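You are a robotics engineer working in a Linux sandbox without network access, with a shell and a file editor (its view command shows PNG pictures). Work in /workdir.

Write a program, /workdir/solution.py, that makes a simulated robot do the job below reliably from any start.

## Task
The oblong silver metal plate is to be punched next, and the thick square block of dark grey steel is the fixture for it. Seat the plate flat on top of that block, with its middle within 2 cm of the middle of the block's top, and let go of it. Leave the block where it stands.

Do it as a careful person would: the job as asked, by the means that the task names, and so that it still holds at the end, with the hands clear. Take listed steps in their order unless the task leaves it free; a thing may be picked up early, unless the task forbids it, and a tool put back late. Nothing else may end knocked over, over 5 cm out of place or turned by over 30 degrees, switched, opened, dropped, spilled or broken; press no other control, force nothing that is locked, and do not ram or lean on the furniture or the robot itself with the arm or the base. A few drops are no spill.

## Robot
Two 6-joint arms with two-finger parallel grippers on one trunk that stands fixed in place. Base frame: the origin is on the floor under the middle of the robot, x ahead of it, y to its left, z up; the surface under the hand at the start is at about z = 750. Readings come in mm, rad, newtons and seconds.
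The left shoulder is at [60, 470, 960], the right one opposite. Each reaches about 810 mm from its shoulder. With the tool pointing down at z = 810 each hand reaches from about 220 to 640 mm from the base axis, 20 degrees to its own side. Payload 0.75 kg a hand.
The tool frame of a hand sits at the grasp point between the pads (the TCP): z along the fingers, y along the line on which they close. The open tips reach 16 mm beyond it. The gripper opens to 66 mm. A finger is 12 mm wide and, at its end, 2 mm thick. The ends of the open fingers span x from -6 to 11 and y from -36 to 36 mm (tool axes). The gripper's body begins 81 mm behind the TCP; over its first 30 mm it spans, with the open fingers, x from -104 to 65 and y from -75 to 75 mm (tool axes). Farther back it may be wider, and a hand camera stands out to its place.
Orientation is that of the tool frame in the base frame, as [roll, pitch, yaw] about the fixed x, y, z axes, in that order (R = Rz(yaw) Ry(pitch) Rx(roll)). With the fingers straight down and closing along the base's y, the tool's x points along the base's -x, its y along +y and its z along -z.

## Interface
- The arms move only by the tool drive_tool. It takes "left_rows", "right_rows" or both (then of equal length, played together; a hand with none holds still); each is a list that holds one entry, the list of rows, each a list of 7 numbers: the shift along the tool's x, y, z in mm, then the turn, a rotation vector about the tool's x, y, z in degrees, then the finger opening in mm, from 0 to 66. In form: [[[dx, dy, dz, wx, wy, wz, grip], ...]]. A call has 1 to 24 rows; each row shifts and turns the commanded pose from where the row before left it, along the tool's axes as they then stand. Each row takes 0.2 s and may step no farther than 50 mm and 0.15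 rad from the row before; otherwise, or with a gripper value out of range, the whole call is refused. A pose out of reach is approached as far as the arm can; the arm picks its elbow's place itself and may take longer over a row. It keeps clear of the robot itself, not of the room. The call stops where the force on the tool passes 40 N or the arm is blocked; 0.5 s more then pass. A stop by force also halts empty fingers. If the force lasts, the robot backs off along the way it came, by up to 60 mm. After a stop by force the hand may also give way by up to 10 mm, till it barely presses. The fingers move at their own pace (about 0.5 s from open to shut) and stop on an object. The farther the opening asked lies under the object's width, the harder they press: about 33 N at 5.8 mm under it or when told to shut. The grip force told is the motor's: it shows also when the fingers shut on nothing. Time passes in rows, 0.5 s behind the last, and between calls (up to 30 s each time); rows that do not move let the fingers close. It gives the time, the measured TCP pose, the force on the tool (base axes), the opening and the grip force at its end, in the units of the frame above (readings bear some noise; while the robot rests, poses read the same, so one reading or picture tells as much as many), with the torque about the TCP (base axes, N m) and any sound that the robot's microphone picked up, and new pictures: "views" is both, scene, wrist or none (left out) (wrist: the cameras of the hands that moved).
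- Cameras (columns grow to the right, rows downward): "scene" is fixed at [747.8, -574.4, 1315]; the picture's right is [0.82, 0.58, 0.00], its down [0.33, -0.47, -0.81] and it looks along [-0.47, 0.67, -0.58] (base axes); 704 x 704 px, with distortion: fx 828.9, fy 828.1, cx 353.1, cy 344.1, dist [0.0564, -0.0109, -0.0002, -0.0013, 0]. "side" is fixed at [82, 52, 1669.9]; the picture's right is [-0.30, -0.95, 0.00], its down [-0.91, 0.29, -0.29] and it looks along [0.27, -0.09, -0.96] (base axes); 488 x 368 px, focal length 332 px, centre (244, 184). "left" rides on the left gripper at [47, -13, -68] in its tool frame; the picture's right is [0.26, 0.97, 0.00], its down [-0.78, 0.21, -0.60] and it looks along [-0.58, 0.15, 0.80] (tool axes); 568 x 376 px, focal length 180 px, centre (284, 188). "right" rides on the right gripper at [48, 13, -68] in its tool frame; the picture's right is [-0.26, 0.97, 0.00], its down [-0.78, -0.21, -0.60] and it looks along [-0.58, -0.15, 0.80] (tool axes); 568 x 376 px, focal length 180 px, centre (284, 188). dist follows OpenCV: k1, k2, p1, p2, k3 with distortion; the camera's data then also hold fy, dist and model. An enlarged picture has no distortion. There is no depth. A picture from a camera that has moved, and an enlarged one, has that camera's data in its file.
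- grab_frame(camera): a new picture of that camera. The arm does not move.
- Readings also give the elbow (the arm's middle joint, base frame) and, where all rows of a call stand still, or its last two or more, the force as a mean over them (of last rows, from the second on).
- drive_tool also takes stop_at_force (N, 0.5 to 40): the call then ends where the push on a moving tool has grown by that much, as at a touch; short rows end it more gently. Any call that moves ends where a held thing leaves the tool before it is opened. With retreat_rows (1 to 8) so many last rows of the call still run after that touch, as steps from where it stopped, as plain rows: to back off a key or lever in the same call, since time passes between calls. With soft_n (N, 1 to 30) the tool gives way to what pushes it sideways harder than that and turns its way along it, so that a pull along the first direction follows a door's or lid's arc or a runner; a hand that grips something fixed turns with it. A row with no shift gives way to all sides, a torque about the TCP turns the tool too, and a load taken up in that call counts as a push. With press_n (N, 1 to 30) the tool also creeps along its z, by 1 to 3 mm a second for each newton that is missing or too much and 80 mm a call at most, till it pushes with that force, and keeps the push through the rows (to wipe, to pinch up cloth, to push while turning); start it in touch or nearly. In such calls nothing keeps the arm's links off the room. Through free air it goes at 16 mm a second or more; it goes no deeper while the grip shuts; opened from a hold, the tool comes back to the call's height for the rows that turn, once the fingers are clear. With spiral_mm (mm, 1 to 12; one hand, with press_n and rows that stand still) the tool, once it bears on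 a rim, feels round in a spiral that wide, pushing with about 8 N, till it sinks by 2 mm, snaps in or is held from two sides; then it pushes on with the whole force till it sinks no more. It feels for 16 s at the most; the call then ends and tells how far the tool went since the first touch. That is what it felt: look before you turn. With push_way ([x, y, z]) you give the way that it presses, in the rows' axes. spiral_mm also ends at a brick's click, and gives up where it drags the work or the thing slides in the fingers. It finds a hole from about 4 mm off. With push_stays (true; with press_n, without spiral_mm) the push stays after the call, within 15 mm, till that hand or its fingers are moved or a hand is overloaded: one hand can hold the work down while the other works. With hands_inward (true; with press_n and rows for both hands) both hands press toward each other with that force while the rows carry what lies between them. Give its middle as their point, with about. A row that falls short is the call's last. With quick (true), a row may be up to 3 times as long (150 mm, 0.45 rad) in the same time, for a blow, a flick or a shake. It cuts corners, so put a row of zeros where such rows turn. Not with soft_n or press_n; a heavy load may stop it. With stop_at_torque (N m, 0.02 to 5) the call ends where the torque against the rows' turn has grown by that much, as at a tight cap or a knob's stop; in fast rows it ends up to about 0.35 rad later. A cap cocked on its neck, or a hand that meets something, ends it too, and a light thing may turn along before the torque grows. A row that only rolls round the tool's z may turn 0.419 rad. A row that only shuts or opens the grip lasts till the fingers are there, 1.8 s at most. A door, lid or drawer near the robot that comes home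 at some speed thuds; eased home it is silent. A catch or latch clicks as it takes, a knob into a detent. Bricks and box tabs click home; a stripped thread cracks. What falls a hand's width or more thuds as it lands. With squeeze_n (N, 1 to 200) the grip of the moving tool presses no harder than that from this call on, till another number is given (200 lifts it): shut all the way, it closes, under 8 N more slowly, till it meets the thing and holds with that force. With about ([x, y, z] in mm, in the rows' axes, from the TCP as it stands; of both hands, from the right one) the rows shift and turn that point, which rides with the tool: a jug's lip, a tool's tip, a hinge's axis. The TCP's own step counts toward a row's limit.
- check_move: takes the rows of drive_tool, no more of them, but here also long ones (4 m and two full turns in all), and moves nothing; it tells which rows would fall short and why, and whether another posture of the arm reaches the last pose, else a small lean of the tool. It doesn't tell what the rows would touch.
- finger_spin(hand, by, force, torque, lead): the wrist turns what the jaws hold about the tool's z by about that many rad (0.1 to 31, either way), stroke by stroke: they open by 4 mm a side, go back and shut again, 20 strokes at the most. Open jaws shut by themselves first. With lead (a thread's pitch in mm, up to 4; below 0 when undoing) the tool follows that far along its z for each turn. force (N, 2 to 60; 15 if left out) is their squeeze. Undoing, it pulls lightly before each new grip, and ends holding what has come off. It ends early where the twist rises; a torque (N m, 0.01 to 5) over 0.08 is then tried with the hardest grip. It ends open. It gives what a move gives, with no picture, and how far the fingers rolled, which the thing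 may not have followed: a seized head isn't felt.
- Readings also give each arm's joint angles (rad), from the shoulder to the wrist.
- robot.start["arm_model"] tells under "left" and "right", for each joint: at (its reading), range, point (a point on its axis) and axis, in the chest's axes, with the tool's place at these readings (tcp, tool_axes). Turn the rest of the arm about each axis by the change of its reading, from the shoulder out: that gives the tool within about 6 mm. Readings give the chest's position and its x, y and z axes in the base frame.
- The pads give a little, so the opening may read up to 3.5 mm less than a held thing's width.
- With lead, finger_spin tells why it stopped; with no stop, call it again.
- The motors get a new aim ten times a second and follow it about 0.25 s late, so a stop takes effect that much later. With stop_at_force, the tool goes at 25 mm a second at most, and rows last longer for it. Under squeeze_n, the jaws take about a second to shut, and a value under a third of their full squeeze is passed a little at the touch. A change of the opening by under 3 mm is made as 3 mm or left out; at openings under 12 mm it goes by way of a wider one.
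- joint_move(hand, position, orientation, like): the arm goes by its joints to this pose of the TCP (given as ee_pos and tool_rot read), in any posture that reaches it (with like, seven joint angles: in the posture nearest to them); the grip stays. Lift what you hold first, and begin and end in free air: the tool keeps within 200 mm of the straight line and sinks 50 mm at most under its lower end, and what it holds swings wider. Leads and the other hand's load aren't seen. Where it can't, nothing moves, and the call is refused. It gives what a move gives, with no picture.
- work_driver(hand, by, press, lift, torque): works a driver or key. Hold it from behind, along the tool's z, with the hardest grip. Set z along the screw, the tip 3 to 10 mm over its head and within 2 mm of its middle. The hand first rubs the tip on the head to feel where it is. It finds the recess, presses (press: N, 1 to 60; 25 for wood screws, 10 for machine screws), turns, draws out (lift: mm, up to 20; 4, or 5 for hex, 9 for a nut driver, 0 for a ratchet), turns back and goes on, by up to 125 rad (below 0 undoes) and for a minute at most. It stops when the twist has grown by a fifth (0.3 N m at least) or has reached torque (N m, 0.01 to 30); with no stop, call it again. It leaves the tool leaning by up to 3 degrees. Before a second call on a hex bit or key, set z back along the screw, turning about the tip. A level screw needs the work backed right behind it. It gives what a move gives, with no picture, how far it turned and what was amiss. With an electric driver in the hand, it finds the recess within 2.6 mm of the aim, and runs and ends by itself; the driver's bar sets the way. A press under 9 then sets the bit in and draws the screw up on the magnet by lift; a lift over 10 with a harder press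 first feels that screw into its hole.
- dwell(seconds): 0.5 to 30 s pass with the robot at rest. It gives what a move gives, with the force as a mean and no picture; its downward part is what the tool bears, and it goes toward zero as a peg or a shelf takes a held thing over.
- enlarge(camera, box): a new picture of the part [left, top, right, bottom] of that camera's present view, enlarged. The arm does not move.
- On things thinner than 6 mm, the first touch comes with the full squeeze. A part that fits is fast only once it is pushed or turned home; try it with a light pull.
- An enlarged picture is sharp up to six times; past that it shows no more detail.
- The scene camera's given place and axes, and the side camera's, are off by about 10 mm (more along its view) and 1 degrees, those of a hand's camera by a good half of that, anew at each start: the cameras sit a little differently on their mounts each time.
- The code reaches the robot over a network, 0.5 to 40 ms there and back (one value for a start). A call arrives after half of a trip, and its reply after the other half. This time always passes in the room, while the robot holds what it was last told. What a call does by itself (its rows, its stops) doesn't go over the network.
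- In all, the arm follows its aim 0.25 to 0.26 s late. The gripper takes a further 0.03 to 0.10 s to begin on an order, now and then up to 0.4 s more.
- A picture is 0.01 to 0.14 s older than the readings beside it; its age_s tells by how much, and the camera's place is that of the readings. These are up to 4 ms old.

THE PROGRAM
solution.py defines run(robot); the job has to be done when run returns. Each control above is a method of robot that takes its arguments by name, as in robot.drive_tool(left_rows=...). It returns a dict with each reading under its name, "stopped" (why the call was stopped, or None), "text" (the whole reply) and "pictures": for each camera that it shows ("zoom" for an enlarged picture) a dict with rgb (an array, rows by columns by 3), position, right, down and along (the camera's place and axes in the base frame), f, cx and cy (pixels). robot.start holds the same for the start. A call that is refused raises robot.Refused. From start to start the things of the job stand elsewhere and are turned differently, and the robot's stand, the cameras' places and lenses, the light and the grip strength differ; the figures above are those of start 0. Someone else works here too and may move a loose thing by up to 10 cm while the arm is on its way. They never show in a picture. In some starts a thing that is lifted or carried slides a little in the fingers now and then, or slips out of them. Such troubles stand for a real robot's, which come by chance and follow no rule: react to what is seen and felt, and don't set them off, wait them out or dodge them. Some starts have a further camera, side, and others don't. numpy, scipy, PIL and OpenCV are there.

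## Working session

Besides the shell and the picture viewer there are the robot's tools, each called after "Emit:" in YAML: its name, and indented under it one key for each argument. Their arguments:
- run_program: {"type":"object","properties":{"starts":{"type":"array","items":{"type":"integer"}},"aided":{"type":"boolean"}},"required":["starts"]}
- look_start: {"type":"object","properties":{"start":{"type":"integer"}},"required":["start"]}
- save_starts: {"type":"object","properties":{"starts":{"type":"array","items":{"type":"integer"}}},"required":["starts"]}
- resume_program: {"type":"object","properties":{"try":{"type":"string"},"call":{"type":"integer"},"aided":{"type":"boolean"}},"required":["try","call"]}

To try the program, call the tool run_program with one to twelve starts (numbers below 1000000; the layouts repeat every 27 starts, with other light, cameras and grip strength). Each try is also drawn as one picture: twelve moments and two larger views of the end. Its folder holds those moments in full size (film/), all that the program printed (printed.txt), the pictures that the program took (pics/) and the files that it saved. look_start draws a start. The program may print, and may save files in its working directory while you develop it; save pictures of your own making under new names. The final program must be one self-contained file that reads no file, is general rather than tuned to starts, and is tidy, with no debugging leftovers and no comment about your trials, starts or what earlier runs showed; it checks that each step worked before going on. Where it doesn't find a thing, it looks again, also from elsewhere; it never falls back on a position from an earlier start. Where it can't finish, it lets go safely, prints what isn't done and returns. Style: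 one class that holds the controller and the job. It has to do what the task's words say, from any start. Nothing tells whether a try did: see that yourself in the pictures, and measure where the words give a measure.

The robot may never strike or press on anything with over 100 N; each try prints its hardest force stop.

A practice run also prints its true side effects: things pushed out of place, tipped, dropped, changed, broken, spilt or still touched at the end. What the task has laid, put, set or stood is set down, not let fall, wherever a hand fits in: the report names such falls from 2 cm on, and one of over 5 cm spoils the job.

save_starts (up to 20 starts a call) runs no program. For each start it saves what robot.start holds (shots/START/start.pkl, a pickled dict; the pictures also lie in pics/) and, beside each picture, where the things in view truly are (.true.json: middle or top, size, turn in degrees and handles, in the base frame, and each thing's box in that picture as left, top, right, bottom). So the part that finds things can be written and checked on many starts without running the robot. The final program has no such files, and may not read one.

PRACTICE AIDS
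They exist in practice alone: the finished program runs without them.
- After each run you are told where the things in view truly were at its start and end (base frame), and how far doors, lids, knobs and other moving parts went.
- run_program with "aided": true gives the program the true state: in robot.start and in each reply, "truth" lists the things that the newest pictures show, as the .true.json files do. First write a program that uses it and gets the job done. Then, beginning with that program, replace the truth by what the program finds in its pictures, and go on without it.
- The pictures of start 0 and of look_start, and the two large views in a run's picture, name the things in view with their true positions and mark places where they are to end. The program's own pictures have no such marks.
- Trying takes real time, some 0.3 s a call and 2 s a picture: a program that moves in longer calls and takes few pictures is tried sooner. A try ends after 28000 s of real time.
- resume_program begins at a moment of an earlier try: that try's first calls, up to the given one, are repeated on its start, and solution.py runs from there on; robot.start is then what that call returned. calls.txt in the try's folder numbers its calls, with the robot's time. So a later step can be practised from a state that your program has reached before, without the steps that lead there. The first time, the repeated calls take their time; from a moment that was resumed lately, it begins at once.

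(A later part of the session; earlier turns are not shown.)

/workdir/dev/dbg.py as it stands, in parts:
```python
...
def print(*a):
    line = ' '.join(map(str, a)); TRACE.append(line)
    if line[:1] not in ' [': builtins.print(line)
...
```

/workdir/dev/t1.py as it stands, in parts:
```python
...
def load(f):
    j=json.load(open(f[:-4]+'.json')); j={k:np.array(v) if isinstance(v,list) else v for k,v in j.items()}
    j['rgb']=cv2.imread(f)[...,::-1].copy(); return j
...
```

View /workdir/runs/015_start19/film.png

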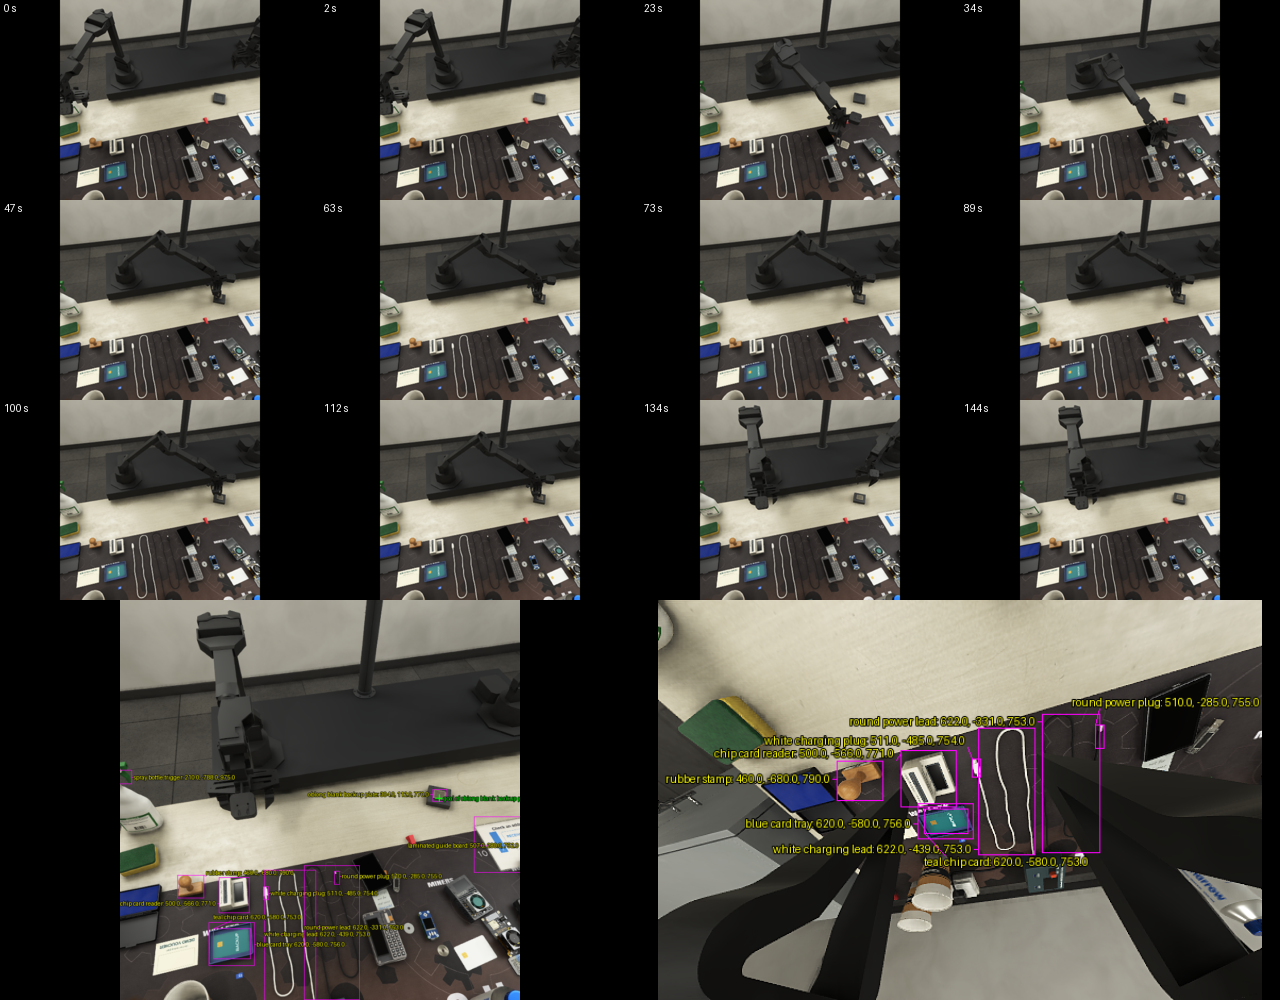

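```bash
cd /workdir && python3 - <<'E'
import pickle, numpy as np
np.set_printoptions(precision=1, suppress=True, linewidth=200)
S=pickle.load(open('runs/015_start19/sends.pkl','rb'))
for s in S:
    if 80<=s['n']<=128: print(s['n'], s['arm'], s['T'][:3,3], s['F'], ((s['sent']-s['q'])*1000).round(), ((s['sent']-s['a0'])*1000).round(1))
E
cut -c1-230 runs/015_start7/trace.txt | grep -v "^  move" | head -80
```

```text
80 right [309.2  92.4 784.1] [1.9, 0.8, 9.0] [-1. 23.  2.  2. 17. -1.] [-0.   2.4  1.  -0.8  1.6 -0.4]
81 right [309.2  92.4 784. ] [-2.0, -7.1, 7.1] [-2. 24.  3.  6. 20. -6.] [ 0.1  1.6  0.6 -0.2  3.  -2. ]
82 right [309.2  92.4 784. ] [3.2, 4.0, 10.2] [-2. 27.  3.  8. 22. -9.] [-0.1  2.5  0.8  0.6  1.7 -1.8]
83 right [309.2  92.4 784. ] [-3.2, -7.6, 9.0] [-0. 28.  4. -2. 26.  6.] [-0.3  0.9  0.6  2.1  3.6 -3.6]
84 right [309.2  92.4 784. ] [8.1, 16.3, 9.4] [ 0. 29.  5. -3. 28. 11.] [ 0.1  1.5  0.7 -0.9  2.8  3.7]
85 right [309.2  92.2 784. ] [2.6, 3.2, 7.4] [-0. 31.  6. -0. 29.  2.] [ 0.1  1.4  0.7 -0.9  3.   3.7]
86 right [309.2  92.1 784. ] [3.2, 5.3, 10.0] [-0. 33.  7. -1. 30.  2.] [ 0.2  2.5  1.1 -1.2  0.6 -0.9]
87 right [309.   91.9 783.9] [1.2, -0.9, 9.2] [-2. 34.  7.  9. 31. -8.] [ 0.3  1.1  0.7 -1.1  2.2 -1. ]
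88 right [309.   91.8 783.9] [-2.0, -8.2, 11.0] [-3. 38.  6. 10. 23. -8.] [-0.6  3.8 -1.2 -0.6 -6.   0.1]
89 right [309.   91.8 783.9] [-4.4, -10.5, 13.5] [-3. 41.  5.  8. 18. -6.] [-0.5  2.8 -1.1 -0.8 -5.6  1. ]
90 right [309.   92.  783.9] [-1.9, -5.0, 14.6] [-4. 41.  7.  5. 11. -5.] [-0.5  1.3 -1.3 -0.7 -3.6  0.8]
91 right [309.   92.1 783.9] [-2.5, -3.6, 15.2] [-4. 42.  7.  1.  7. -1.] [-0.5  1.  -0.7 -1.1 -3.9 -0. ]
92 right [309.   92.2 783.9] [-4.3, -11.7, 15.7] [-5. 42.  7.  4.  3. -3.] [-0.3  0.9 -0.7 -2.4 -3.6  1.4]
93 right [309.9  93.9 784. ] [2.6, 4.0, 14.0] [-5. 42.  6.  6. 12. -2.] [-0.7  0.8 -0.5 -0.4 -3.5  0.7]
94 right [309.9  94.  783.8] [-5.7, -15.1, 12.8] [-6. 41.  5.  8. 17. -3.] [-0.6 -0.  -1.4  0.9  5.4  1.2]
95 right [310.   94.  783.8] [-1.5, -3.2, 13.6] [-7. 41.  4.  8. 23. -2.] [-0.5 -0.  -1.5  0.6  5.8  0.3]
96 right [310.1  97.5 792.7] [9.6, 21.8, -6.7] [ -2. -24.  -6.  -1.  12.   1.] [  6.6 -80.4  -3.7  -8.3 -23.1   2.5]
97 right [309.9  97.2 793.1] [-4.7, -7.9, -0.5] [ -1. -23.  -5.  -3.   9.   3.] [0. 0. 0. 0. 0. 0.]
98 right [303.   83.9 814.1] [7.4, 19.2, -7.7] [ -5. -17. -13.   5.  26.  -8.] [ -3.4 -67.7  46.   22.3  68.2 -19.9]
100 right [302.8  82.6 813.8] [3.3, 7.2, -8.6] [ -2. -15.   6.   4.  -5.  -4.] [0. 0. 0. 0. 0. 0.]
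101 right [308.5  94.1 797.5] [-7.6, -17.6, 4.6] [ -3.  23.   2. -11. -15.  12.] [ -1.7 105.6 -72.4 -16.9 -16.9  15.3]
102 right [309.9  94.5 796.3] [-8.2, -20.0, 2.8] [-2. 13.  0.  4.  1. -4.] [-0.5  1.5  2.5 -2.7  2.2  3. ]
103 right [309.5  94.2 796. ] [-3.9, -7.0, 2.5] [-2. 13.  4.  3.  1. -3.] [-0.2  0.8  3.1  2.2  4.1 -2.4]
104 right [309.7  92.6 794.8] [2.0, 6.0, 4.1] [-1. 15.  3.  2.  5. -1.] [-0.2  0.9  3.5  0.5  2.3 -0.8]
105 right [309.8  91.6 793.8] [1.0, 5.2, 4.8] [-1. 16.  3.  7.  3. -2.] [ 0.6  2.   2.5  0.3 -1.4  0.4]
106 right [309.4  91.2 791.5] [-0.2, 0.5, 5.8] [ 0. 15.  5.  7. -0. -0.] [ 0.8  2.7  1.9  1.5 -3.9  1.2]
107 right [309.2  91.2 789.7] [0.1, 0.3, 5.2] [ 0. 15.  6.  8. -3. -0.] [ 0.5  3.1  1.8  1.4 -6.   0.6]
108 right [309.4  91.3 787.2] [1.6, 4.2, 4.6] [ 1. 14.  7.  8. -3.  0.] [ 0.3  3.   2.1  1.4 -6.8 -0.2]
109 right [308.8  91.  785.6] [2.9, 4.6, 5.8] [ 2. 16.  4.  6. -1.  2.] [ 0.7  3.   1.9  0.3 -5.8  1.2]
110 right [308.7  90.7 784.3] [-1.9, -5.4, 6.6] [ 2. 18.  5.  6. -7.  2.] [ 0.4  3.6  1.  -0.2 -6.2  0.8]
111 right [309.2  91.8 784.3] [-2.0, -3.7, 8.1] [ 3. 20.  6.  6. -7.  4.] [ 0.4  3.8  1.  -0.4 -7.5  1. ]
112 right [309.3  92.3 784.2] [-4.3, -10.1, 10.6] [ 3. 23.  6.  5. -6.  5.] [ 0.6  3.1  1.  -1.1 -2.8  1.8]
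113 right [309.3  93.  784.1] [-1.1, -4.3, 9.7] [ 3. 24.  7.  4. -1.  5.] [ 0.5  2.   0.9 -0.8  0.2  1.4]
114 right [309.5  93.3 784. ] [2.4, 0.7, 9.8] [ 3. 25.  8.  5.  4.  2.] [ 0.3  2.1  1.  -0.5  2.1  0.8]
115 right [309.5  93.2 783.9] [-1.9, -6.9, 10.2] [ 3. 27.  8. 11.  8. -3.] [ 0.5  1.8  1.  -1.2  3.6  0.6]
116 right [309.4  93.2 783.9] [-4.6, -14.5, 9.7] [ 3. 28. 12. 12.  8. -6.] [ 0.1  1.7  0.8  1.6  3.7 -2.5]
117 right [309.5  93.2 783.9] [3.5, 5.1, 12.6] [ 3. 30. 13. 12. 11. -9.] [ 0.   1.8  1.3  1.1  2.4 -3.2]
118 right [309.4  93.2 783.9] [0.1, -2.0, 9.8] [ 4. 30. 15.  8. 13. -0.] [ 0.1  0.2  1.1  1.2  4.4 -3.3]
119 right [309.4  93.1 783.9] [3.8, 4.6, 11.0] [ 4. 32. 17.  8. 15.  2.] [0.2 1.7 1.6 0.1 2.  1.8]
120 right [309.4  93.1 783.9] [2.0, 2.7, 13.0] [ 4. 36. 16.  7.  9.  2.] [-0.8  3.8 -1.  -0.6 -5.9 -0.1]
121 right [309.4  93.1 783.9] [-3.5, -9.7, 14.4] [ 3. 38. 14.  7.  4.  1.] [-0.8  2.7 -1.2 -0.5 -4.5 -0.2]
122 right [309.5  93.2 783.9] [-5.2, -11.9, 15.0] [ 2. 39. 14.  6.  1.  1.] [-0.8  1.2 -1.4 -0.4 -2.6 -0.4]
123 right [309.7  93.7 783.6] [1.4, 4.7, 15.6] [ 2. 40. 12.  4.  5.  2.] [-0.7  1.1 -1.3 -0.3 -2.3 -0.4]
124 right [309.7  93.8 783.6] [-0.4, -2.9, 16.2] [ 2. 40. 10. -0.  5.  5.] [-0.5  0.8 -1.4 -1.1  0.1 -0. ]
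125 right [309.7  93.7 782.4] [-0.1, -2.5, -0.7] [ 1. 39.  9.  0.  6.  5.] [-0.3  0.7 -1.3 -2.6  0.4  2.2]
126 right [310.9  98.9 802.4] [7.9, 21.5, -5.8] [ -1. -27.  -1.  -3.   2.   0.] [  0.  -59.8   0.    0.    0.    0. ]
127 right [310.8  98.7 802.5] [-4.3, -10.7, 0.2] [ -1. -27.  -1.  -5.  -1.   2.] [0. 0. 0. 0. 0. 0.]
128 right [316.3 114.9 903.3] [3.1, 7.3, -6.2] [ -1. -27.  -3.  -7.   4.   6.] [   0.6 -161.2    0.8    5.1    0.7   -1.7]
[0 0s] == locate plate right
  see#2 scene plate P [573.3 -44.7 767.6] [141.8   0.3   0.8] TRUE [583.0, -48.0, 753.0] 143.0 0 B [339.0, 137.0] -49.0
[2 0s] == locate block right
  see#4 scene block B [330.6 147.6 781. ] [39.8  1.  -0.1] TRUE [583.0, -48.0, 753.0] 143.0 0 B [339.0, 137.0] -49.0
[5 9s] == inspect block right
  see#8 right block B [342.9 141.  766.1] [41.9 -2.4 -2.1] TRUE [583.0, -48.0, 753.0] 143.0 0 B [339.0, 137.0] -49.0
[8 12s] == inspect plate right
  see#11 right plate P [581.7 -46.5 746. ] [144.2   2.3   1.1] TRUE [583.0, -48.0, 753.0] 143.0 0 B [339.0, 137.0] -49.0
  fingers [ 6.  -1.2  2. ] 0.48 singles [ 6.  -1.4  2. ] 0.41 [ 5.8 -1.   1.8] 0.55 [ 6.  -1.2  2. ] 0.49
[11 17s] == pick right
  grip 56.0 56.0 0.0
  see#14 right plate P [580.5 -44.7 745.9] [144.4   2.1   1.2] TRUE [583.0, -48.0, 753.0] 143.0 0 B [339.0, 137.0] -49.0
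  see#16 right plate P [579.9 -44.  746.7] [144.4   2.2   1.1] TRUE [583.0, -48.0, 753.0] 143.0 0 B [339.0, 137.0] -49.0
  see#18 right plate P [579.8 -43.4 747.6] [144.3   2.3   1. ] TRUE [583.0, -48.0, 753.0] 143.0 0 B [339.0, 137.0] -49.0
    free 4.5 steps -1.7/-1.3/4.0 -1.8/-0.3/4.6 -1.7/-0.4/5.6 -1.3/-0.4/4.9 -1.5/-0.3/5.1 -1.5/-4.5/3.5
  creep 6 False left [ 1.5 -0.4 -0.5] [ 0.3 -0.2 -0.1] F [-16.5, -12.4, 4.4]
    free 4.5 steps -2.0/-3.3/4.4 -1.7/-1.5/5.0 -1.6/0.0/5.1 -1.5/0.0/6.7 -1.0/-0.1/6.3 -1.1/-0.0/6.9 -1.0/-0.1/5.7 -1.3/0.0/8.0 -0.6/0.0/7.7 -0.7/-0.0/5.9 -1.2/0.0/7.1 -0.9/-0.0/7.9
  creep 12 True left [-0.8  0.6 -5. ] [-0.   0.2 -0.1] F [0.3, -1.4, 7.9]
  grip 0 39.3 33.7
  see#39 right plate P [587.7 -37.7 779.3] [144.2   2.9  -1.6] tip [-3.7  0.3 -2.9] TRUE [592.0, -44.0, 784.0] 143.0 3 B [339.0, 137.0] -49.0
[39 41s] == carry right
[39 41s] == set_aside right
    free 5.4 steps -1.7/0.5/5.2 -1.7/-1.9/4.4 -1.9/-2.0/3.6 -2.0/-2.3/5.2 -1.8/-1.7/4.8 -1.9/-0.5/5.7 -1.6/-2.3/6.0 -1.5/0.1/5.1 -1.7/-3.3/3.5 -2.0/-2.5/5.0 -1.8/-2.3/5.3 -1.8/-1.5/4.7 -2.0/-1.1/4.8 -1.8/-1.4/5.4 -1.6/-1.6/3.9 -1.
  creep 25 True left [ -0.3   1.4 -13.7] [ 0.1 -0.1  0.4] F [-3.4, -6.1, 10.2]
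  grip 47.0 47.3 0.1
[74 78s] == inspect block left
  see#77 left block B [341.8 136.2 769.2] [39.8 -0.6  1.6] TRUE [317.0, 18.0, 752.0] 177.0 0 B [339.0, 137.0] -49.0
[77 82s] == inspect plate left
  see#80 left plate P [317.6  16.7 751. ] [176.    0.4  -1.8] TRUE [317.0, 18.0, 752.0] 177.0 0 B [339.0, 137.0] -49.0
  fingers [-1.2 -1.2 -2.2] 0.57 singles [-1.2 -1.  -2.2] 0.50 [-1.4 -1.2 -1.4] 0.54 [-1.2 -1.2 -2.6] 0.70
[80 86s] == pick left
  grip 56.0 56.0 0.0
  see#83 left plate P [316.8  16.2 750.7] [175.9   0.6  -1.7] TRUE [317.0, 18.0, 752.0] 177.0 0 B [339.0, 137.0] -49.0
  see#85 left plate NONE at [316.8  16.2 750.7] TRUE [379.0, 38.0, 752.0] 170.0 0 B [339.0, 137.0] -49.0
Setback: the plate is not seen where it was.
[86 94s] == inspect block left
  see#89 left block B [341.9 136.2 769.6] [39.7 -0.6  1.6] TRUE [379.0, 38.0, 752.0] 170.0 0 B [339.0, 137.0] -49.0
[89 98s] == inspect plate left
  see#92 left plate P [381.3  34.5 750.6] [168.7   0.1  -1.2] TRUE [379.0, 38.0, 752.0] 170.0 0 B [339.0, 137.0] -49.0
  fingers [-1.2 -1.2 -2. ] 0.62 singles [-1.4 -1.2 -1.4] 0.54 [-1.2 -1.2 -2.6] 0.70 [-1.4 -1.4 -2. ] 0.54 [-1.2 -1.2 -2.6] 0.70
[92 102s] == pick left
  grip 56.0 56.0 0.1
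  see#95 left plate P [378.1  36.1 751.1] [168.9   0.2  -1.8] TRUE [379.0, 38.0, 752.0] 170.0 0 B [339.0, 137.0] -49.0
  see#97 left plate P [377.9  34.7 752.5] [168.8   0.1  -1.8] TRUE [379.0, 38.0, 752.0] 170.0 0 B [339.0, 137.0] -49.0
  see#99 left plate P [378.2  34.3 753.3] [168.8   0.   -1.8] TRUE [379.0, 38.0, 752.0] 170.0 0 B [339.0, 137.0] -49.0
    free 5.0 steps -1.7/-1.4/5.3 -1.6/-1.6/5.0 -1.7/-1.9/5.2 -1.5/-0.0/5.0 -1.5/-0.6/5.5
  creep 5 False left [-0.7 -1.1 -2. ] [ 0.1  0.1 -0.1] F [-6.5, 6.7, 5.5]
    free 5.0 steps -1.5/-0.4/4.1 -2.0/-2.0/3.7 -2.0/-1.2/4.7 -1.8/-1.7/5.8 -1.5/0.0/7.8 -0.9/-0.1/9.0 -0.5/0.0/9.3
  creep 7 True left [ 0.3 -0.9 -6.1] [ 0.1 -0.1 -0. ] F [-1.4, 2.4, 9.3]
  grip 0 39.3 32.7
  see#114 left plate P [389.   24.3 788.2] [168.6   2.8  -0. ] tip [-4.2 -0.5 -2.4] TRUE [390.0, 29.0, 787.0] 170.0 3 B [339.0, 137.0] -49.0
[114 122s] == carry left
  see#116 left block B [342.4 134.2 769.6] [-50.5   1.    0.7] rel [-7.9  1.8 28.9] [-0.   6.3 -0. ] tip [-4.4 -0.5 -2.3] TRUE [334.0, 145.0, 797.0] -139.0 6 B [339.0, 137.0] -49.0
[116 126s] == lower left
  see#118 left block B [342.5 133.6 769.4] [-50.5   1.3   0.8] rel [-7.8  1.  17.4] [-0.1  6.2 -0.2] tip [-4.3 -0.5 -2.4] TRUE [334.0, 144.0, 785.0] -139.0 6 B [339.0, 137.0] -49.0
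    free 4.5 steps -1.9/-2.1/5.6 -1.5/-1.2/5.0 -1.5/-1.7/4.1 -1.0/-0.3/5.0
  creep 4 False left [-0.3 -0.2 -1.5] [ 0.7  0.4 -0.2] F [-6.6, 10.1, 4.1]
  see#123 left block B [342.8 133.6 769. ] [-50.5   1.4   0.4] rel [-1.7  0.1 12.1] [0.2 5.1 0.2] tip [-4.3 -0.5 -2.3] TRUE [338.0, 139.0, 780.0] -139.0 5 B [339.0, 137.0] -49.0
    free 4.5 steps -1.5/-1.8/2.9 -0.7/0.0/3.7 -0.7/-0.4/3.2 -0.5/0.0/3.9 -0.5/-0.5/4.4
  creep 5 False left [-0.5 -0.  -0.4] [0.1 0.3 0. ] F [-2.2, 2.3, 4.2]
  see#129 left block B [342.8 133.9 769.3] [-50.6   1.4   0.4] rel [-0.4  0.2  9. ] [0.1 5.6 0.3] tip [-4.7 -0.5 -2. ] TRUE [338.0, 138.0, 777.0] -139.0 6 B [339.0, 137.0] -49.0
    free 4.5 steps -1.7/-2.3/4.0 -1.9/-0.9/5.8 -1.3/-1.7/7.5 -0.9/-0.3/7.2 -0.9/0.2/8.1 -0.6/-0.0/8.5 0.1/0.0/9.7 0.2/-0.0/5.4 -1.3/0.0/6.5 -1.0/-0.0/7.9 -0.6/0.0/8.4 -0.4/0.0/8.4 -0.4/0.0/8.1 -0.5/-0.0/6.7
  creep 14 True left [-1.2  0.3 -3.8] [0.  0.  0.3] F [-3.6, 2.7, 6.5]
  see#144 left block B [342.6 133.6 769.4] [-50.6   1.4   0.4] rel [0.3 0.6 4. ] [-0.4  5.9 -0.3] tip [-4.5 -0.5 -2.2] TRUE [339.0, 138.0, 772.0] -140.0 6 B [339.0, 137.0] -49.0
  grip 47.0 47.3 0.1
[146 149s] == work_home left
  see#149 left block B [342.2 134.7 769.7] [-50.4   1.7   0.6] rel [0.2 0.5 2.3] [-0.7  3.2  0.4] TRUE [339.0, 138.0, 771.0] -140.0 3 B [339.0, 137.0] -49.0
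  grip 0 0.0 25.5
    free 6.5 steps -2.0/-1.8/4.9 -2.0/-1.8/5.5 -2.0/-2.8/5.5 -2.0/-1.4/8.4 -2.0/-0.0/10.9 -1.3/-0.2/12.9 -0.7/0.1/11.6 -1.0/-0.2/16.1
  creep 8 True left [ -1.   -0.2 -10.8] [ 0.3  0.4 -0.4] F [-4.1, 6.0, 15.7]
    free 6.5 steps -0.0/-0.1/14.1 -0.0/0.0/15.3 -0.0/-0.1/14.3 0.0/-0.2/15.7 0.0/-1.4/13.1 -0.6/-0.0/12.9 -0.7/0.0/14.9
  creep 7 True left [-0.1 -0.5 -3.3] [ 0.3 -0.  -0.1] F [-3.2, 7.3, 14.5]
  see#170 left block B [342.4 134.5 769.7] [-50.4   1.6   0.6] rel [0.9 0.5 0.5] [ 0.2 -0.4  1. ] TRUE [339.0, 137.0, 770.0] -139.0 0 B [339.0, 137.0] -49.0
[170 171s] == withdraw left
The plate is seated in the block.
calls 172 time 176.4
```

Emit:
run_program:
  starts: [21,12,1,22,15,25]
  aided: true

```text
start 21: the program ran to its end; ended at 99 s after 100 calls; force stops 0; side effects: none; picture: runs/016_start21/film.png
truly, at the start (base frame, mm): oblong blank backup plate middle [633.0, -148.0, 753.0], turned 143.0 degrees; punching block seat top [384.0, 79.0, 767.0], turned -66.0 degrees; touchscreen wallet side button middle [531.0, -207.0, 757.0], slid to -0.0 (shut 0.0, open 0.0); black touchscreen wallet middle [566.0, -237.0, 756.0], turned -169.0 degrees; orange opening pick middle [577.0, -204.0, 751.0], turned 176.0 degrees; red display wedge middle [494.0, -85.0, 759.0], turned -180.0 degrees; round power plug middle [560.0, -335.0, 755.0], turned 90.0 degrees; clear usb dongle middle [608.0, -177.0, 755.0], turned 69.0 degrees; steel punching block middle [384.0, 79.0, 760.0], turned -156.0 degrees; handwritten note card middle [645.0, -229.0, 751.0], turned -176.0 degrees; cased miner reset button middle [656.0, -50.0, 778.0], slid to -0.0 (shut 0.0, open 1.0); signer select button middle [709.0, -138.0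, 769.0], slid to -0.0 (shut 0.0, open 0.0); round power lead middle [672.0, -381.0, 753.0]; cased miner page button middle [673.0, -45.0, 778.0], slid to -0.0 (shut 0.0, open 1.0); clear keypad wallet middle [734.0, -258.0, 759.0], turned -178.0 degrees; plain washer middle [728.0, -187.0, 752.0], turned 180.0 degrees
truly, at the end (base frame, mm): oblong blank backup plate middle [384.0, 81.0, 770.0], turned 114.0 degrees; punching block seat top [384.0, 80.0, 767.0], turned -66.0 degrees; automatic centre punch middle [583.0, 495.0, 758.0], turned 180.0 degrees; white charging plug middle [561.0, -535.0, 754.0], turned 90.0 degrees; microfibre cloth middle [366.0, 669.0, 753.0], its own corners [[195.0, 833.0, 753.0], [204.0, 509.0, 754.0], [527.0, 512.0, 754.0], [518.0, 835.0, 755.0]], 100% lying open; chip card reader middle [550.0, -616.0, 771.0], turned -180.0 degrees; round power plug middle [560.0, -335.0, 755.0], turned 90.0 degrees; spare washer middle [659.0, 534.0, 754.0], turned -95.0 degrees; rubber stamp middle [510.0, -730.0, 790.0], turned -90.0 degrees; laminated guide board middle [557.0, 230.0, 752.0], turned 180.0 degrees; white charging lead middle [672.0, -489.0, 753.0]; black touchscreen wallet middle [566.0, -237.0, 756.0], turned -169.0 degrees; grey plate tray middle [690.0, 435.0, 757.0], turned 180.0 degrees; touchscreen wallet side button middle [531.0, -207.0, 757.0], slid to -0.0 (shut 0.0, open 0.0); round power lead middle [672.0, -381.0, 753.0]; spare washer middle [690.0, 534.0, 754.0], turned -112.0 degrees
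truly, parts that move: touchscreen wallet side button slides from 0 (shut) to 0 (open) mm: -0 at the start, -0 to -0 on the way, -0 at the end; cased miner reset button slides from 0 (shut) to 1 (open) mm: -0 at the start, -0 to -0 on the way, -0 at the end; signer select button slides from 0 (shut) to 0 (open) mm: -0 at the start, -0 to -0 on the way, -0 at the end; cased miner page button slides from 0 (shut) to 1 (open) mm: -0 at the start, -0 to -0 on the way, -0 at the end; signer c key slides from 0 (shut) to 0 (open) mm: -0 at the start, -0 to -0 on the way, -0 at the end; wallet on key slides from 0 (shut) to 1 (open) mm: -0 at the start, -0 to -0 on the way, -0 at the end; wallet ok key slides from 0 (shut) to 1 (open) mm: -0 at the start, -0 to -0 on the way, -0 at the end; wallet down key slides from 0 (shut) to 1 (open) mm: -0 at the start, -0 to -0 on the way, -0 at the end
The plate is seated in the block.
calls 100 time 99.1

start 12: the program ran to its end; ended at 132 s after 131 calls; force stops 0; side effects: none; picture: runs/016_start12/film.png
truly, at the start (base frame, mm): oblong blank backup plate middle [583.0, -198.0, 753.0], turned 143.0 degrees; punching block seat top [294.0, 79.0, 767.0], turned 60.0 degrees; steel punching block middle [294.0, 79.0, 760.0], turned -30.0 degrees; red display wedge middle [444.0, -135.0, 759.0], turned 180.0 degrees; laminated guide board middle [507.0, 180.0, 752.0], turned 180.0 degrees; black touchscreen wallet middle [516.0, -287.0, 756.0], turned -169.0 degrees; orange opening pick middle [527.0, -254.0, 751.0], turned 176.0 degrees; clear usb dongle middle [558.0, -227.0, 755.0], turned 68.0 degrees; round power plug middle [509.0, -385.0, 755.0], turned 90.0 degrees; handwritten note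 card middle [595.0, -279.0, 751.0], turned -176.0 degrees; grey node computer middle [637.0, 192.0, 772.0], turned 178.0 degrees; cased miner page button middle [623.0, -95.0, 778.0], slid to -0.0 (shut 0.0, open 1.0); signer select button middle [659.0, -189.0, 769.0], slid to -0.0 (shut 0.0, open 0.0); cased miner middle [640.0, -62.0, 772.0], turned -165.0 degrees; cased miner fan middle [661.0, -56.0, 784.0], turned to 0.0 degrees (shut 0.0, open 360.0); wallet on key middle [669.0, -279.0, 766.0], slid to -0.0 (shut 0.0, open 1.0)
truly, at the end (base frame, mm): oblong blank backup plate middle [294.0, 79.0, 770.0], turned 150.0 degrees; punching block seat top [294.0, 79.0, 767.0], turned 60.0 degrees; automatic centre punch middle [533.0, 445.0, 758.0], turned 180.0 degrees; round power plug middle [509.0, -385.0, 755.0], turned 90.0 degrees; microfibre cloth middle [316.0, 619.0, 753.0], its own corners [[145.0, 783.0, 753.0], [154.0, 459.0, 754.0], [477.0, 462.0, 754.0], [468.0, 785.0, 755.0]], 100% lying open; white charging plug middle [511.0, -585.0, 754.0], turned 90.0 degrees; spare washer middle [609.0, 484.0, 754.0], turned -95.0 degrees; spare washer middle [609.0, 516.0, 754.0], turned -146.0 degrees; black touchscreen wallet middle [516.0, -287.0, 756.0], turned -169.0 degrees; chip card reader middle [500.0, -666.0, 771.0], turned 180.0 degrees; spare washer middle [640.0, 484.0, 754.0], turned -112.0 degrees; yellow washer tray middle [640.0, 500.0, 757.0], turned 180.0 degrees; round power lead middle [622.0, -431.0, 753.0]; spare washer middle [640.0, 516.0, 754.0], turned -163.0 degrees; white charging lead middle [622.0, -540.0, 753.0]; grey plate tray middle [640.0, 385.0, 757.0], turned 180.0 degrees
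truly, parts that move: cased miner page button slides from 0 (shut) to 1 (open) mm: -0 at the start, -0 to -0 on the way, -0 at the end; signer select button slides from 0 (shut) to 0 (open) mm: -0 at the start, -0 to -0 on the way, -0 at the end; cased miner fan turns from 0 (shut) to 360 (open) degrees: 0 at the start, 0 to 0 on the way, 0 at the end; wallet on key slides from 0 (shut) to 1 (open) mm: -0 at the start, -0 to -0 on the way, -0 at the end; wallet ok key slides from 0 (shut) to 1 (open) mm: -0 at the start, -0 to -0 on the way, -0 at the end; wallet down key slides from 0 (shut) to 1 (open) mm: -0 at the start, -0 to -0 on the way, -0 at the end; wallet f key slides from 0 (shut) to 1 (open) mm: -0 at the start, -0 to -0 on the way, -0 at the end; wallet delete key slides from 0 (shut) to 1 (open) mm: -0 at the start, -0 to -0 on the way, -0 at the end
Setback: the arm was stopped: stopped in row 7 (right hand): the held thing left the tool; the commanded pose is now the measured one.
The plate is seated in the block.
calls 131 time 132.5

start 1: the program ran to its end; ended at 75 s after 71 calls; force stops 0; side effects: none; picture: runs/016_start1/film.png
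truly, at the start (base frame, mm): oblong blank backup plate middle [583.0, -148.0, 753.0], turned 143.0 degrees; punching block seat top [272.0, -141.0, 767.0], turned 39.0 degrees; steel punching block middle [272.0, -141.0, 760.0], turned -51.0 degrees; red display wedge middle [444.0, -85.0, 759.0], turned 180.0 degrees; round power plug middle [509.0, -335.0, 755.0], turned 90.0 degrees; white charging plug middle [511.0, -535.0, 754.0], turned 90.0 degrees; black touchscreen wallet middle [516.0, -237.0, 756.0], turned -169.0 degrees; round power lead middle [622.0, -381.0, 753.0]; white charging lead middle [622.0, -490.0, 753.0]; orange opening pick middle [527.0, -204.0, 751.0], turned 176.0 degrees; chip card reader middle [500.0, -616.0, 771.0], turned 180.0 degrees; handwritten note card middle [595.0, -229.0, 751.0], turned -176.0 degrees; clear usb dongle middle [558.0, -177.0, 755.0], turned 68.0 degrees; cased miner reset button middle [606.0, -50.0, 778.0], slid to -0.0 (shut 0.0, open 1.0); wallet down key middle [670.0, -250.0, 766.0], slid to -0.0 (shut 0.0, open 1.0); laminated guide board middle [507.0, 230.0, 752.0], turned 180.0 degrees
truly, at the end (base frame, mm): oblong blank backup plate middle [272.0, -141.0, 770.0], turned 129.0 degrees; punching block seat top [272.0, -141.0, 767.0], turned 39.0 degrees; automatic centre punch middle [533.0, 495.0, 758.0], turned 180.0 degrees; white charging plug middle [511.0, -535.0, 754.0], turned 90.0 degrees; chip card reader middle [500.0, -616.0, 771.0], turned 180.0 degrees; round power plug middle [509.0, -335.0, 755.0], turned 90.0 degrees; microfibre cloth middle [316.0, 669.0, 753.0], its own corners [[145.0, 833.0, 753.0], [154.0, 509.0, 754.0], [477.0, 512.0, 754.0], [468.0, 835.0, 755.0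]], 100% lying open; white charging lead middle [622.0, -490.0, 753.0]; spare washer middle [609.0, 566.0, 754.0], turned -146.0 degrees; round power lead middle [622.0, -381.0, 753.0]; grey plate tray middle [640.0, 435.0, 757.0], turned 180.0 degrees; rubber stamp middle [460.0, -730.0, 790.0], turned -90.0 degrees; yellow washer tray middle [640.0, 550.0, 757.0], turned 180.0 degrees; black touchscreen wallet middle [516.0, -237.0, 756.0], turned -169.0 degrees; spare washer middle [640.0, 566.0, 754.0], turned -163.0 degrees; laminated guide board middle [507.0, 230.0, 752.0], turned 180.0 degrees
truly, parts that move: cased miner reset button slides from 0 (shut) to 1 (open) mm: -0 at the start, -0 to -0 on the way, -0 at the end; wallet down key slides from 0 (shut) to 1 (open) mm: -0 at the start, -0 to -0 on the way, -0 at the end; signer select button slides from 0 (shut) to 0 (open) mm: -0 at the start, -0 to -0 on the way, -0 at the end; cased miner page button slides from 0 (shut) to 1 (open) mm: -0 at the start, -0 to -0 on the way, -0 at the end; wallet on key slides from 0 (shut) to 1 (open) mm: -0 at the start, -0 to -0 on the way, -0 at the end; wallet ok key slides from 0 (shut) to 1 (open) mm: -0 at the start, -0 to -0 on the way, -0 at the end; wallet f key slides from 0 (shut) to 1 (open) mm: -0 at the start, -0 to -0 on the way, -0 at the end; wallet delete key slides from 0 (shut) to 1 (open) mm: -0 at the start, -0 to -0 on the way, -0 at the end
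The plate is seated in the block.
calls 71 time 74.8

start 22: the program ran to its end; ended at 96 s after 100 calls; force stops 0; side effects: none; picture: runs/016_start22/film.png
truly, at the start (base frame, mm): oblong blank backup plate middle [633.0, -148.0, 753.0], turned 143.0 degrees; punching block seat top [359.0, -27.0, 767.0], turned -4.0 degrees; black touchscreen wallet middle [566.0, -237.0, 756.0], turned -169.0 degrees; round power plug middle [560.0, -335.0, 755.0], turned 90.0 degrees; orange opening pick middle [577.0, -204.0, 751.0], turned 176.0 degrees; steel punching block middle [359.0, -27.0, 760.0], turned -94.0 degrees; red display wedge middle [494.0, -85.0, 759.0], turned -180.0 degrees; clear usb dongle middle [608.0, -177.0, 755.0], turned 69.0 degrees; handwritten note card middle [645.0, -229.0, 751.0], turned -176.0 degrees; round power lead middle [672.0, -381.0, 753.0]; wallet ok key middle [720.0, -239.0, 766.0], slid to -0.0 (shut 0.0, open 1.0); wallet on key middle [719.0, -228.0, 766.0], slid to -0.0 (shut 0.0, open 1.0); wallet delete key middle [730.0, -239.0, 766.0], slid to -0.0 (shut 0.0, open 1.0); wallet f key middle [730.0, -228.0, 766.0], slid to -0.0 (shut 0.0, open 1.0); clear keypad wallet middle [734.0, -258.0, 759.0], turned -178.0 degrees; wallet e key middle [741.0, -228.0, 766.0], slid to -0.0 (shut 0.0, open 1.0)
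truly, at the end (base frame, mm): oblong blank backup plate middle [359.0, -27.0, 770.0], turned 176.0 degrees; punching block seat top [359.0, -27.0, 767.0], turned -4.0 degrees; centre punch tip middle [523.0, 495.0, 758.0], slid to -0.0 (shut 0.0, open 12.0); white charging plug middle [561.0, -535.0, 754.0], turned 90.0 degrees; automatic centre punch middle [583.0, 495.0, 758.0], turned 180.0 degrees; chip card reader middle [550.0, -616.0, 771.0], turned -180.0 degrees; microfibre cloth middle [366.0, 669.0, 753.0], its own corners [[195.0, 833.0, 753.0], [204.0, 509.0, 754.0], [527.0, 512.0, 754.0], [518.0, 835.0, 755.0]], 100% lying open; round power plug middle [560.0, -335.0, 755.0], turned 90.0 degrees; rubber stamp middle [510.0, -730.0, 790.0], turned -90.0 degrees; spare washer middle [659.0, 534.0, 754.0], turned -95.0 degrees; white charging lead middle [672.0, -489.0, 753.0]; spare washer middle [659.0, 566.0, 754.0], turned -146.0 degrees; black touchscreen wallet middle [566.0, -237.0, 756.0], turned -169.0 degrees; laminated guide board middle [557.0, 230.0, 752.0], turned 180.0 degrees; round power lead middle [672.0, -381.0, 753.0]; grey plate tray middle [690.0, 435.0, 757.0], turned 180.0 degrees
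truly, parts that move: wallet ok key slides from 0 (shut) to 1 (open) mm: -0 at the start, -0 to -0 on the way, -0 at the end; wallet on key slides from 0 (shut) to 1 (open) mm: -0 at the start, -0 to -0 on the way, -0 at the end; wallet delete key slides from 0 (shut) to 1 (open) mm: -0 at the start, -0 to -0 on the way, -0 at the end; wallet f key slides from 0 (shut) to 1 (open) mm: -0 at the start, -0 to -0 on the way, -0 at the end; wallet e key slides from 0 (shut) to 1 (open) mm: -0 at the start, -0 to -0 on the way, -0 at the end; signer select button slides from 0 (shut) to 0 (open) mm: -0 at the start, -0 to -0 on the way, -0 at the end; centre punch tip slides from 0 (shut) to 12 (open) mm: -0 at the start, -0 to -0 on the way, -0 at the end; cased miner fan turns from 0 (shut) to 360 (open) degrees: 0 at the start, 0 to 0 on the way, 0 at the end
The plate is seated in the block.
calls 100 time 96.2

start 15: the program ran to its end; ended at 281 s after 305 calls; force stops 0; side effects: none; picture: runs/016_start15/film.png
truly, at the start (base frame, mm): oblong blank backup plate middle [583.0, -98.0, 753.0], turned 143.0 degrees; punching block seat top [242.0, 86.0, 767.0], turned 37.0 degrees; steel punching block middle [242.0, 86.0, 760.0], turned -53.0 degrees; black touchscreen wallet middle [516.0, -187.0, 756.0], turned -169.0 degrees; round power plug middle [509.0, -285.0, 755.0], turned 90.0 degrees; red display wedge middle [444.0, -35.0, 759.0], turned 180.0 degrees; orange opening pick middle [527.0, -154.0, 751.0], turned 176.0 degrees; clear usb dongle middle [558.0, -127.0, 755.0], turned 68.0 degrees; handwritten note card middle [595.0, -179.0, 751.0], turned -176.0 degrees; laminated guide board middle [507.0, 280.0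, 752.0], turned 180.0 degrees; round power lead middle [622.0, -331.0, 753.0]; wallet down key middle [670.0, -200.0, 766.0], slid to -0.0 (shut 0.0, open 1.0); wallet ok key middle [670.0, -189.0, 766.0], slid to -0.0 (shut 0.0, open 1.0); wallet on key middle [669.0, -179.0, 766.0], slid to -0.0 (shut 0.0, open 1.0); cased miner middle [640.0, 38.0, 772.0], turned -165.0 degrees; wallet up key middle [681.0, -199.0, 766.0], slid to -0.0 (shut 0.0, open 1.0)
truly, at the end (base frame, mm): oblong blank backup plate middle [242.0, 86.0, 770.0], turned -143.0 degrees; punching block seat top [242.0, 86.0, 767.0], turned 37.0 degrees; white charging plug middle [511.0, -485.0, 754.0], turned 90.0 degrees; chip card reader middle [500.0, -566.0, 771.0], turned 180.0 degrees; automatic centre punch middle [533.0, 545.0, 758.0], turned 180.0 degrees; rubber stamp middle [460.0, -680.0, 790.0], turned -90.0 degrees; laminated guide board middle [507.0, 280.0, 752.0], turned 180.0 degrees; round power plug middle [509.0, -285.0, 755.0], turned 90.0 degrees; white charging lead middle [622.0, -440.0, 753.0]; spare washer middle [609.0, 584.0, 754.0], turned -95.0 degrees; grey plate tray middle [640.0, 485.0, 757.0], turned 180.0 degrees; teal chip card middle [620.0, -580.0, 753.0], turned 180.0 degrees; blue card tray middle [620.0, -580.0, 756.0], turned 180.0 degrees; microfibre cloth middle [316.0, 719.0, 753.0], its own corners [[145.0, 883.0, 753.0], [154.0, 559.0, 754.0], [477.0, 562.0, 754.0], [468.0, 885.0, 755.0]], 100% lying open; round power lead middle [622.0, -331.0, 753.0]; yellow washer tray middle [640.0, 600.0, 757.0], turned 180.0 degrees
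truly, parts that move: wallet down key slides from 0 (shut) to 1 (open) mm: -0 at the start, -0 to -0 on the way, -0 at the end; wallet ok key slides from 0 (shut) to 1 (open) mm: -0 at the start, -0 to -0 on the way, -0 at the end; wallet on key slides from 0 (shut) to 1 (open) mm: -0 at the start, -0 to -0 on the way, -0 at the end; wallet up key slides from 0 (shut) to 1 (open) mm: -0 at the start, -0 to -0 on the way, -0 at the end; signer select button slides from 0 (shut) to 0 (open) mm: -0 at the start, -0 to -0 on the way, -0 at the end; touchscreen wallet side button slides from 0 (shut) to 0 (open) mm: -0 at the start, -0 to -0 on the way, -0 at the end; wallet f key slides from 0 (shut) to 1 (open) mm: -0 at the start, -0 to -0 on the way, -0 at the end; wallet delete key slides from 0 (shut) to 1 (open) mm: -0 at the start, -0 to -0 on the way, -0 at the end
Setback: the arm was stopped: stopped in row 1 (right hand): the held thing left the tool; the commanded pose is now the measured one.
Setback: the plate does not lie flat in the pocket.
The plate is seated in the block.
calls 305 time 281.1

start 25: the program ran to its end; ended at 186 s after 203 calls; force stops 0; side effects: none; picture: runs/016_start25/film.png
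truly, at the start (base frame, mm): oblong blank backup plate middle [583.0, -148.0, 753.0], turned 143.0 degrees; punching block seat top [399.0, 68.0, 767.0], turned -93.0 degrees; steel punching block middle [399.0, 68.0, 760.0], turned 177.0 degrees; laminated guide board middle [507.0, 230.0, 752.0], turned 180.0 degrees; red display wedge middle [444.0, -85.0, 759.0], turned 180.0 degrees; grey node computer middle [637.0, 242.0, 772.0], turned 178.0 degrees; touchscreen wallet side button middle [481.0, -207.0, 757.0], slid to -0.0 (shut 0.0, open 0.0); cased miner middle [640.0, -12.0, 772.0], turned -165.0 degrees; cased miner fan middle [661.0, -6.0, 784.0], turned to 0.0 degrees (shut 0.0, open 360.0); black touchscreen wallet middle [516.0, -237.0, 756.0], turned -169.0 degrees; orange opening pick middle [527.0, -204.0, 751.0], turned 176.0 degrees; black computer lid middle [718.0, 130.0, 774.0], turned -180.0 degrees; black mini computer middle [718.0, 130.0, 762.0], turned -180.0 degrees; clear usb dongle middle [558.0, -177.0, 755.0], turned 68.0 degrees; round power plug middle [509.0, -335.0, 755.0], turned 90.0 degrees; bare miner board middle [736.0, 37.0, 769.0], turned -167.0 degrees
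truly, at the end (base frame, mm): oblong blank backup plate middle [398.0, 68.0, 770.0], turned 177.0 degrees; punching block seat top [398.0, 68.0, 767.0], turned -93.0 degrees; centre punch tip middle [473.0, 495.0, 758.0], slid to -0.0 (shut 0.0, open 12.0); white charging plug middle [511.0, -535.0, 754.0], turned 90.0 degrees; automatic centre punch middle [533.0, 495.0, 758.0], turned 180.0 degrees; chip card reader middle [500.0, -616.0, 771.0], turned 180.0 degrees; round power plug middle [509.0, -335.0, 755.0], turned 90.0 degrees; microfibre cloth middle [316.0, 669.0, 753.0], its own corners [[145.0, 833.0, 753.0], [154.0, 509.0, 754.0], [477.0, 512.0, 754.0], [468.0, 835.0, 755.0]], 100% lying open; spare washer middle [609.0, 534.0, 754.0], turned -95.0 degrees; white charging lead middle [622.0, -490.0, 753.0]; round power lead middle [622.0, -381.0, 753.0]; rubber stamp middle [460.0, -730.0, 790.0], turned -90.0 degrees; grey plate tray middle [640.0, 435.0, 757.0], turned 180.0 degrees; spare washer middle [640.0, 534.0, 754.0], turned -112.0 degrees; black touchscreen wallet middle [516.0, -237.0, 756.0], turned -169.0 degrees; yellow washer tray middle [640.0, 550.0, 757.0], turned 180.0 degrees
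truly, parts that move: touchscreen wallet side button slides from 0 (shut) to 0 (open) mm: -0 at the start, -0 to -0 on the way, -0 at the end; cased miner fan turns from 0 (shut) to 360 (open) degrees: 0 at the start, 0 to 0 on the way, 0 at the end; centre punch tip slides from 0 (shut) to 12 (open) mm: -0 at the start, -0 to -0 on the way, -0 at the end; wallet on key slides from 0 (shut) to 1 (open) mm: -0 at the start, -0 to -0 on the way, -0 at the end; wallet ok key slides from 0 (shut) to 1 (open) mm: -0 at the start, -0 to -0 on the way, -0 at the end; wallet f key slides from 0 (shut) to 1 (open) mm: -0 at the start, -0 to -0 on the way, -0 at the end; wallet down key slides from 0 (shut) to 1 (open) mm: -0 at the start, -0 to -0 on the way, -0 at the end; wallet delete key slides from 0 (shut) to 1 (open) mm: -0 at the start, -0 to -0 on the way, -0 at the end
The plate is seated in the block.
calls 203 time 186.2
```

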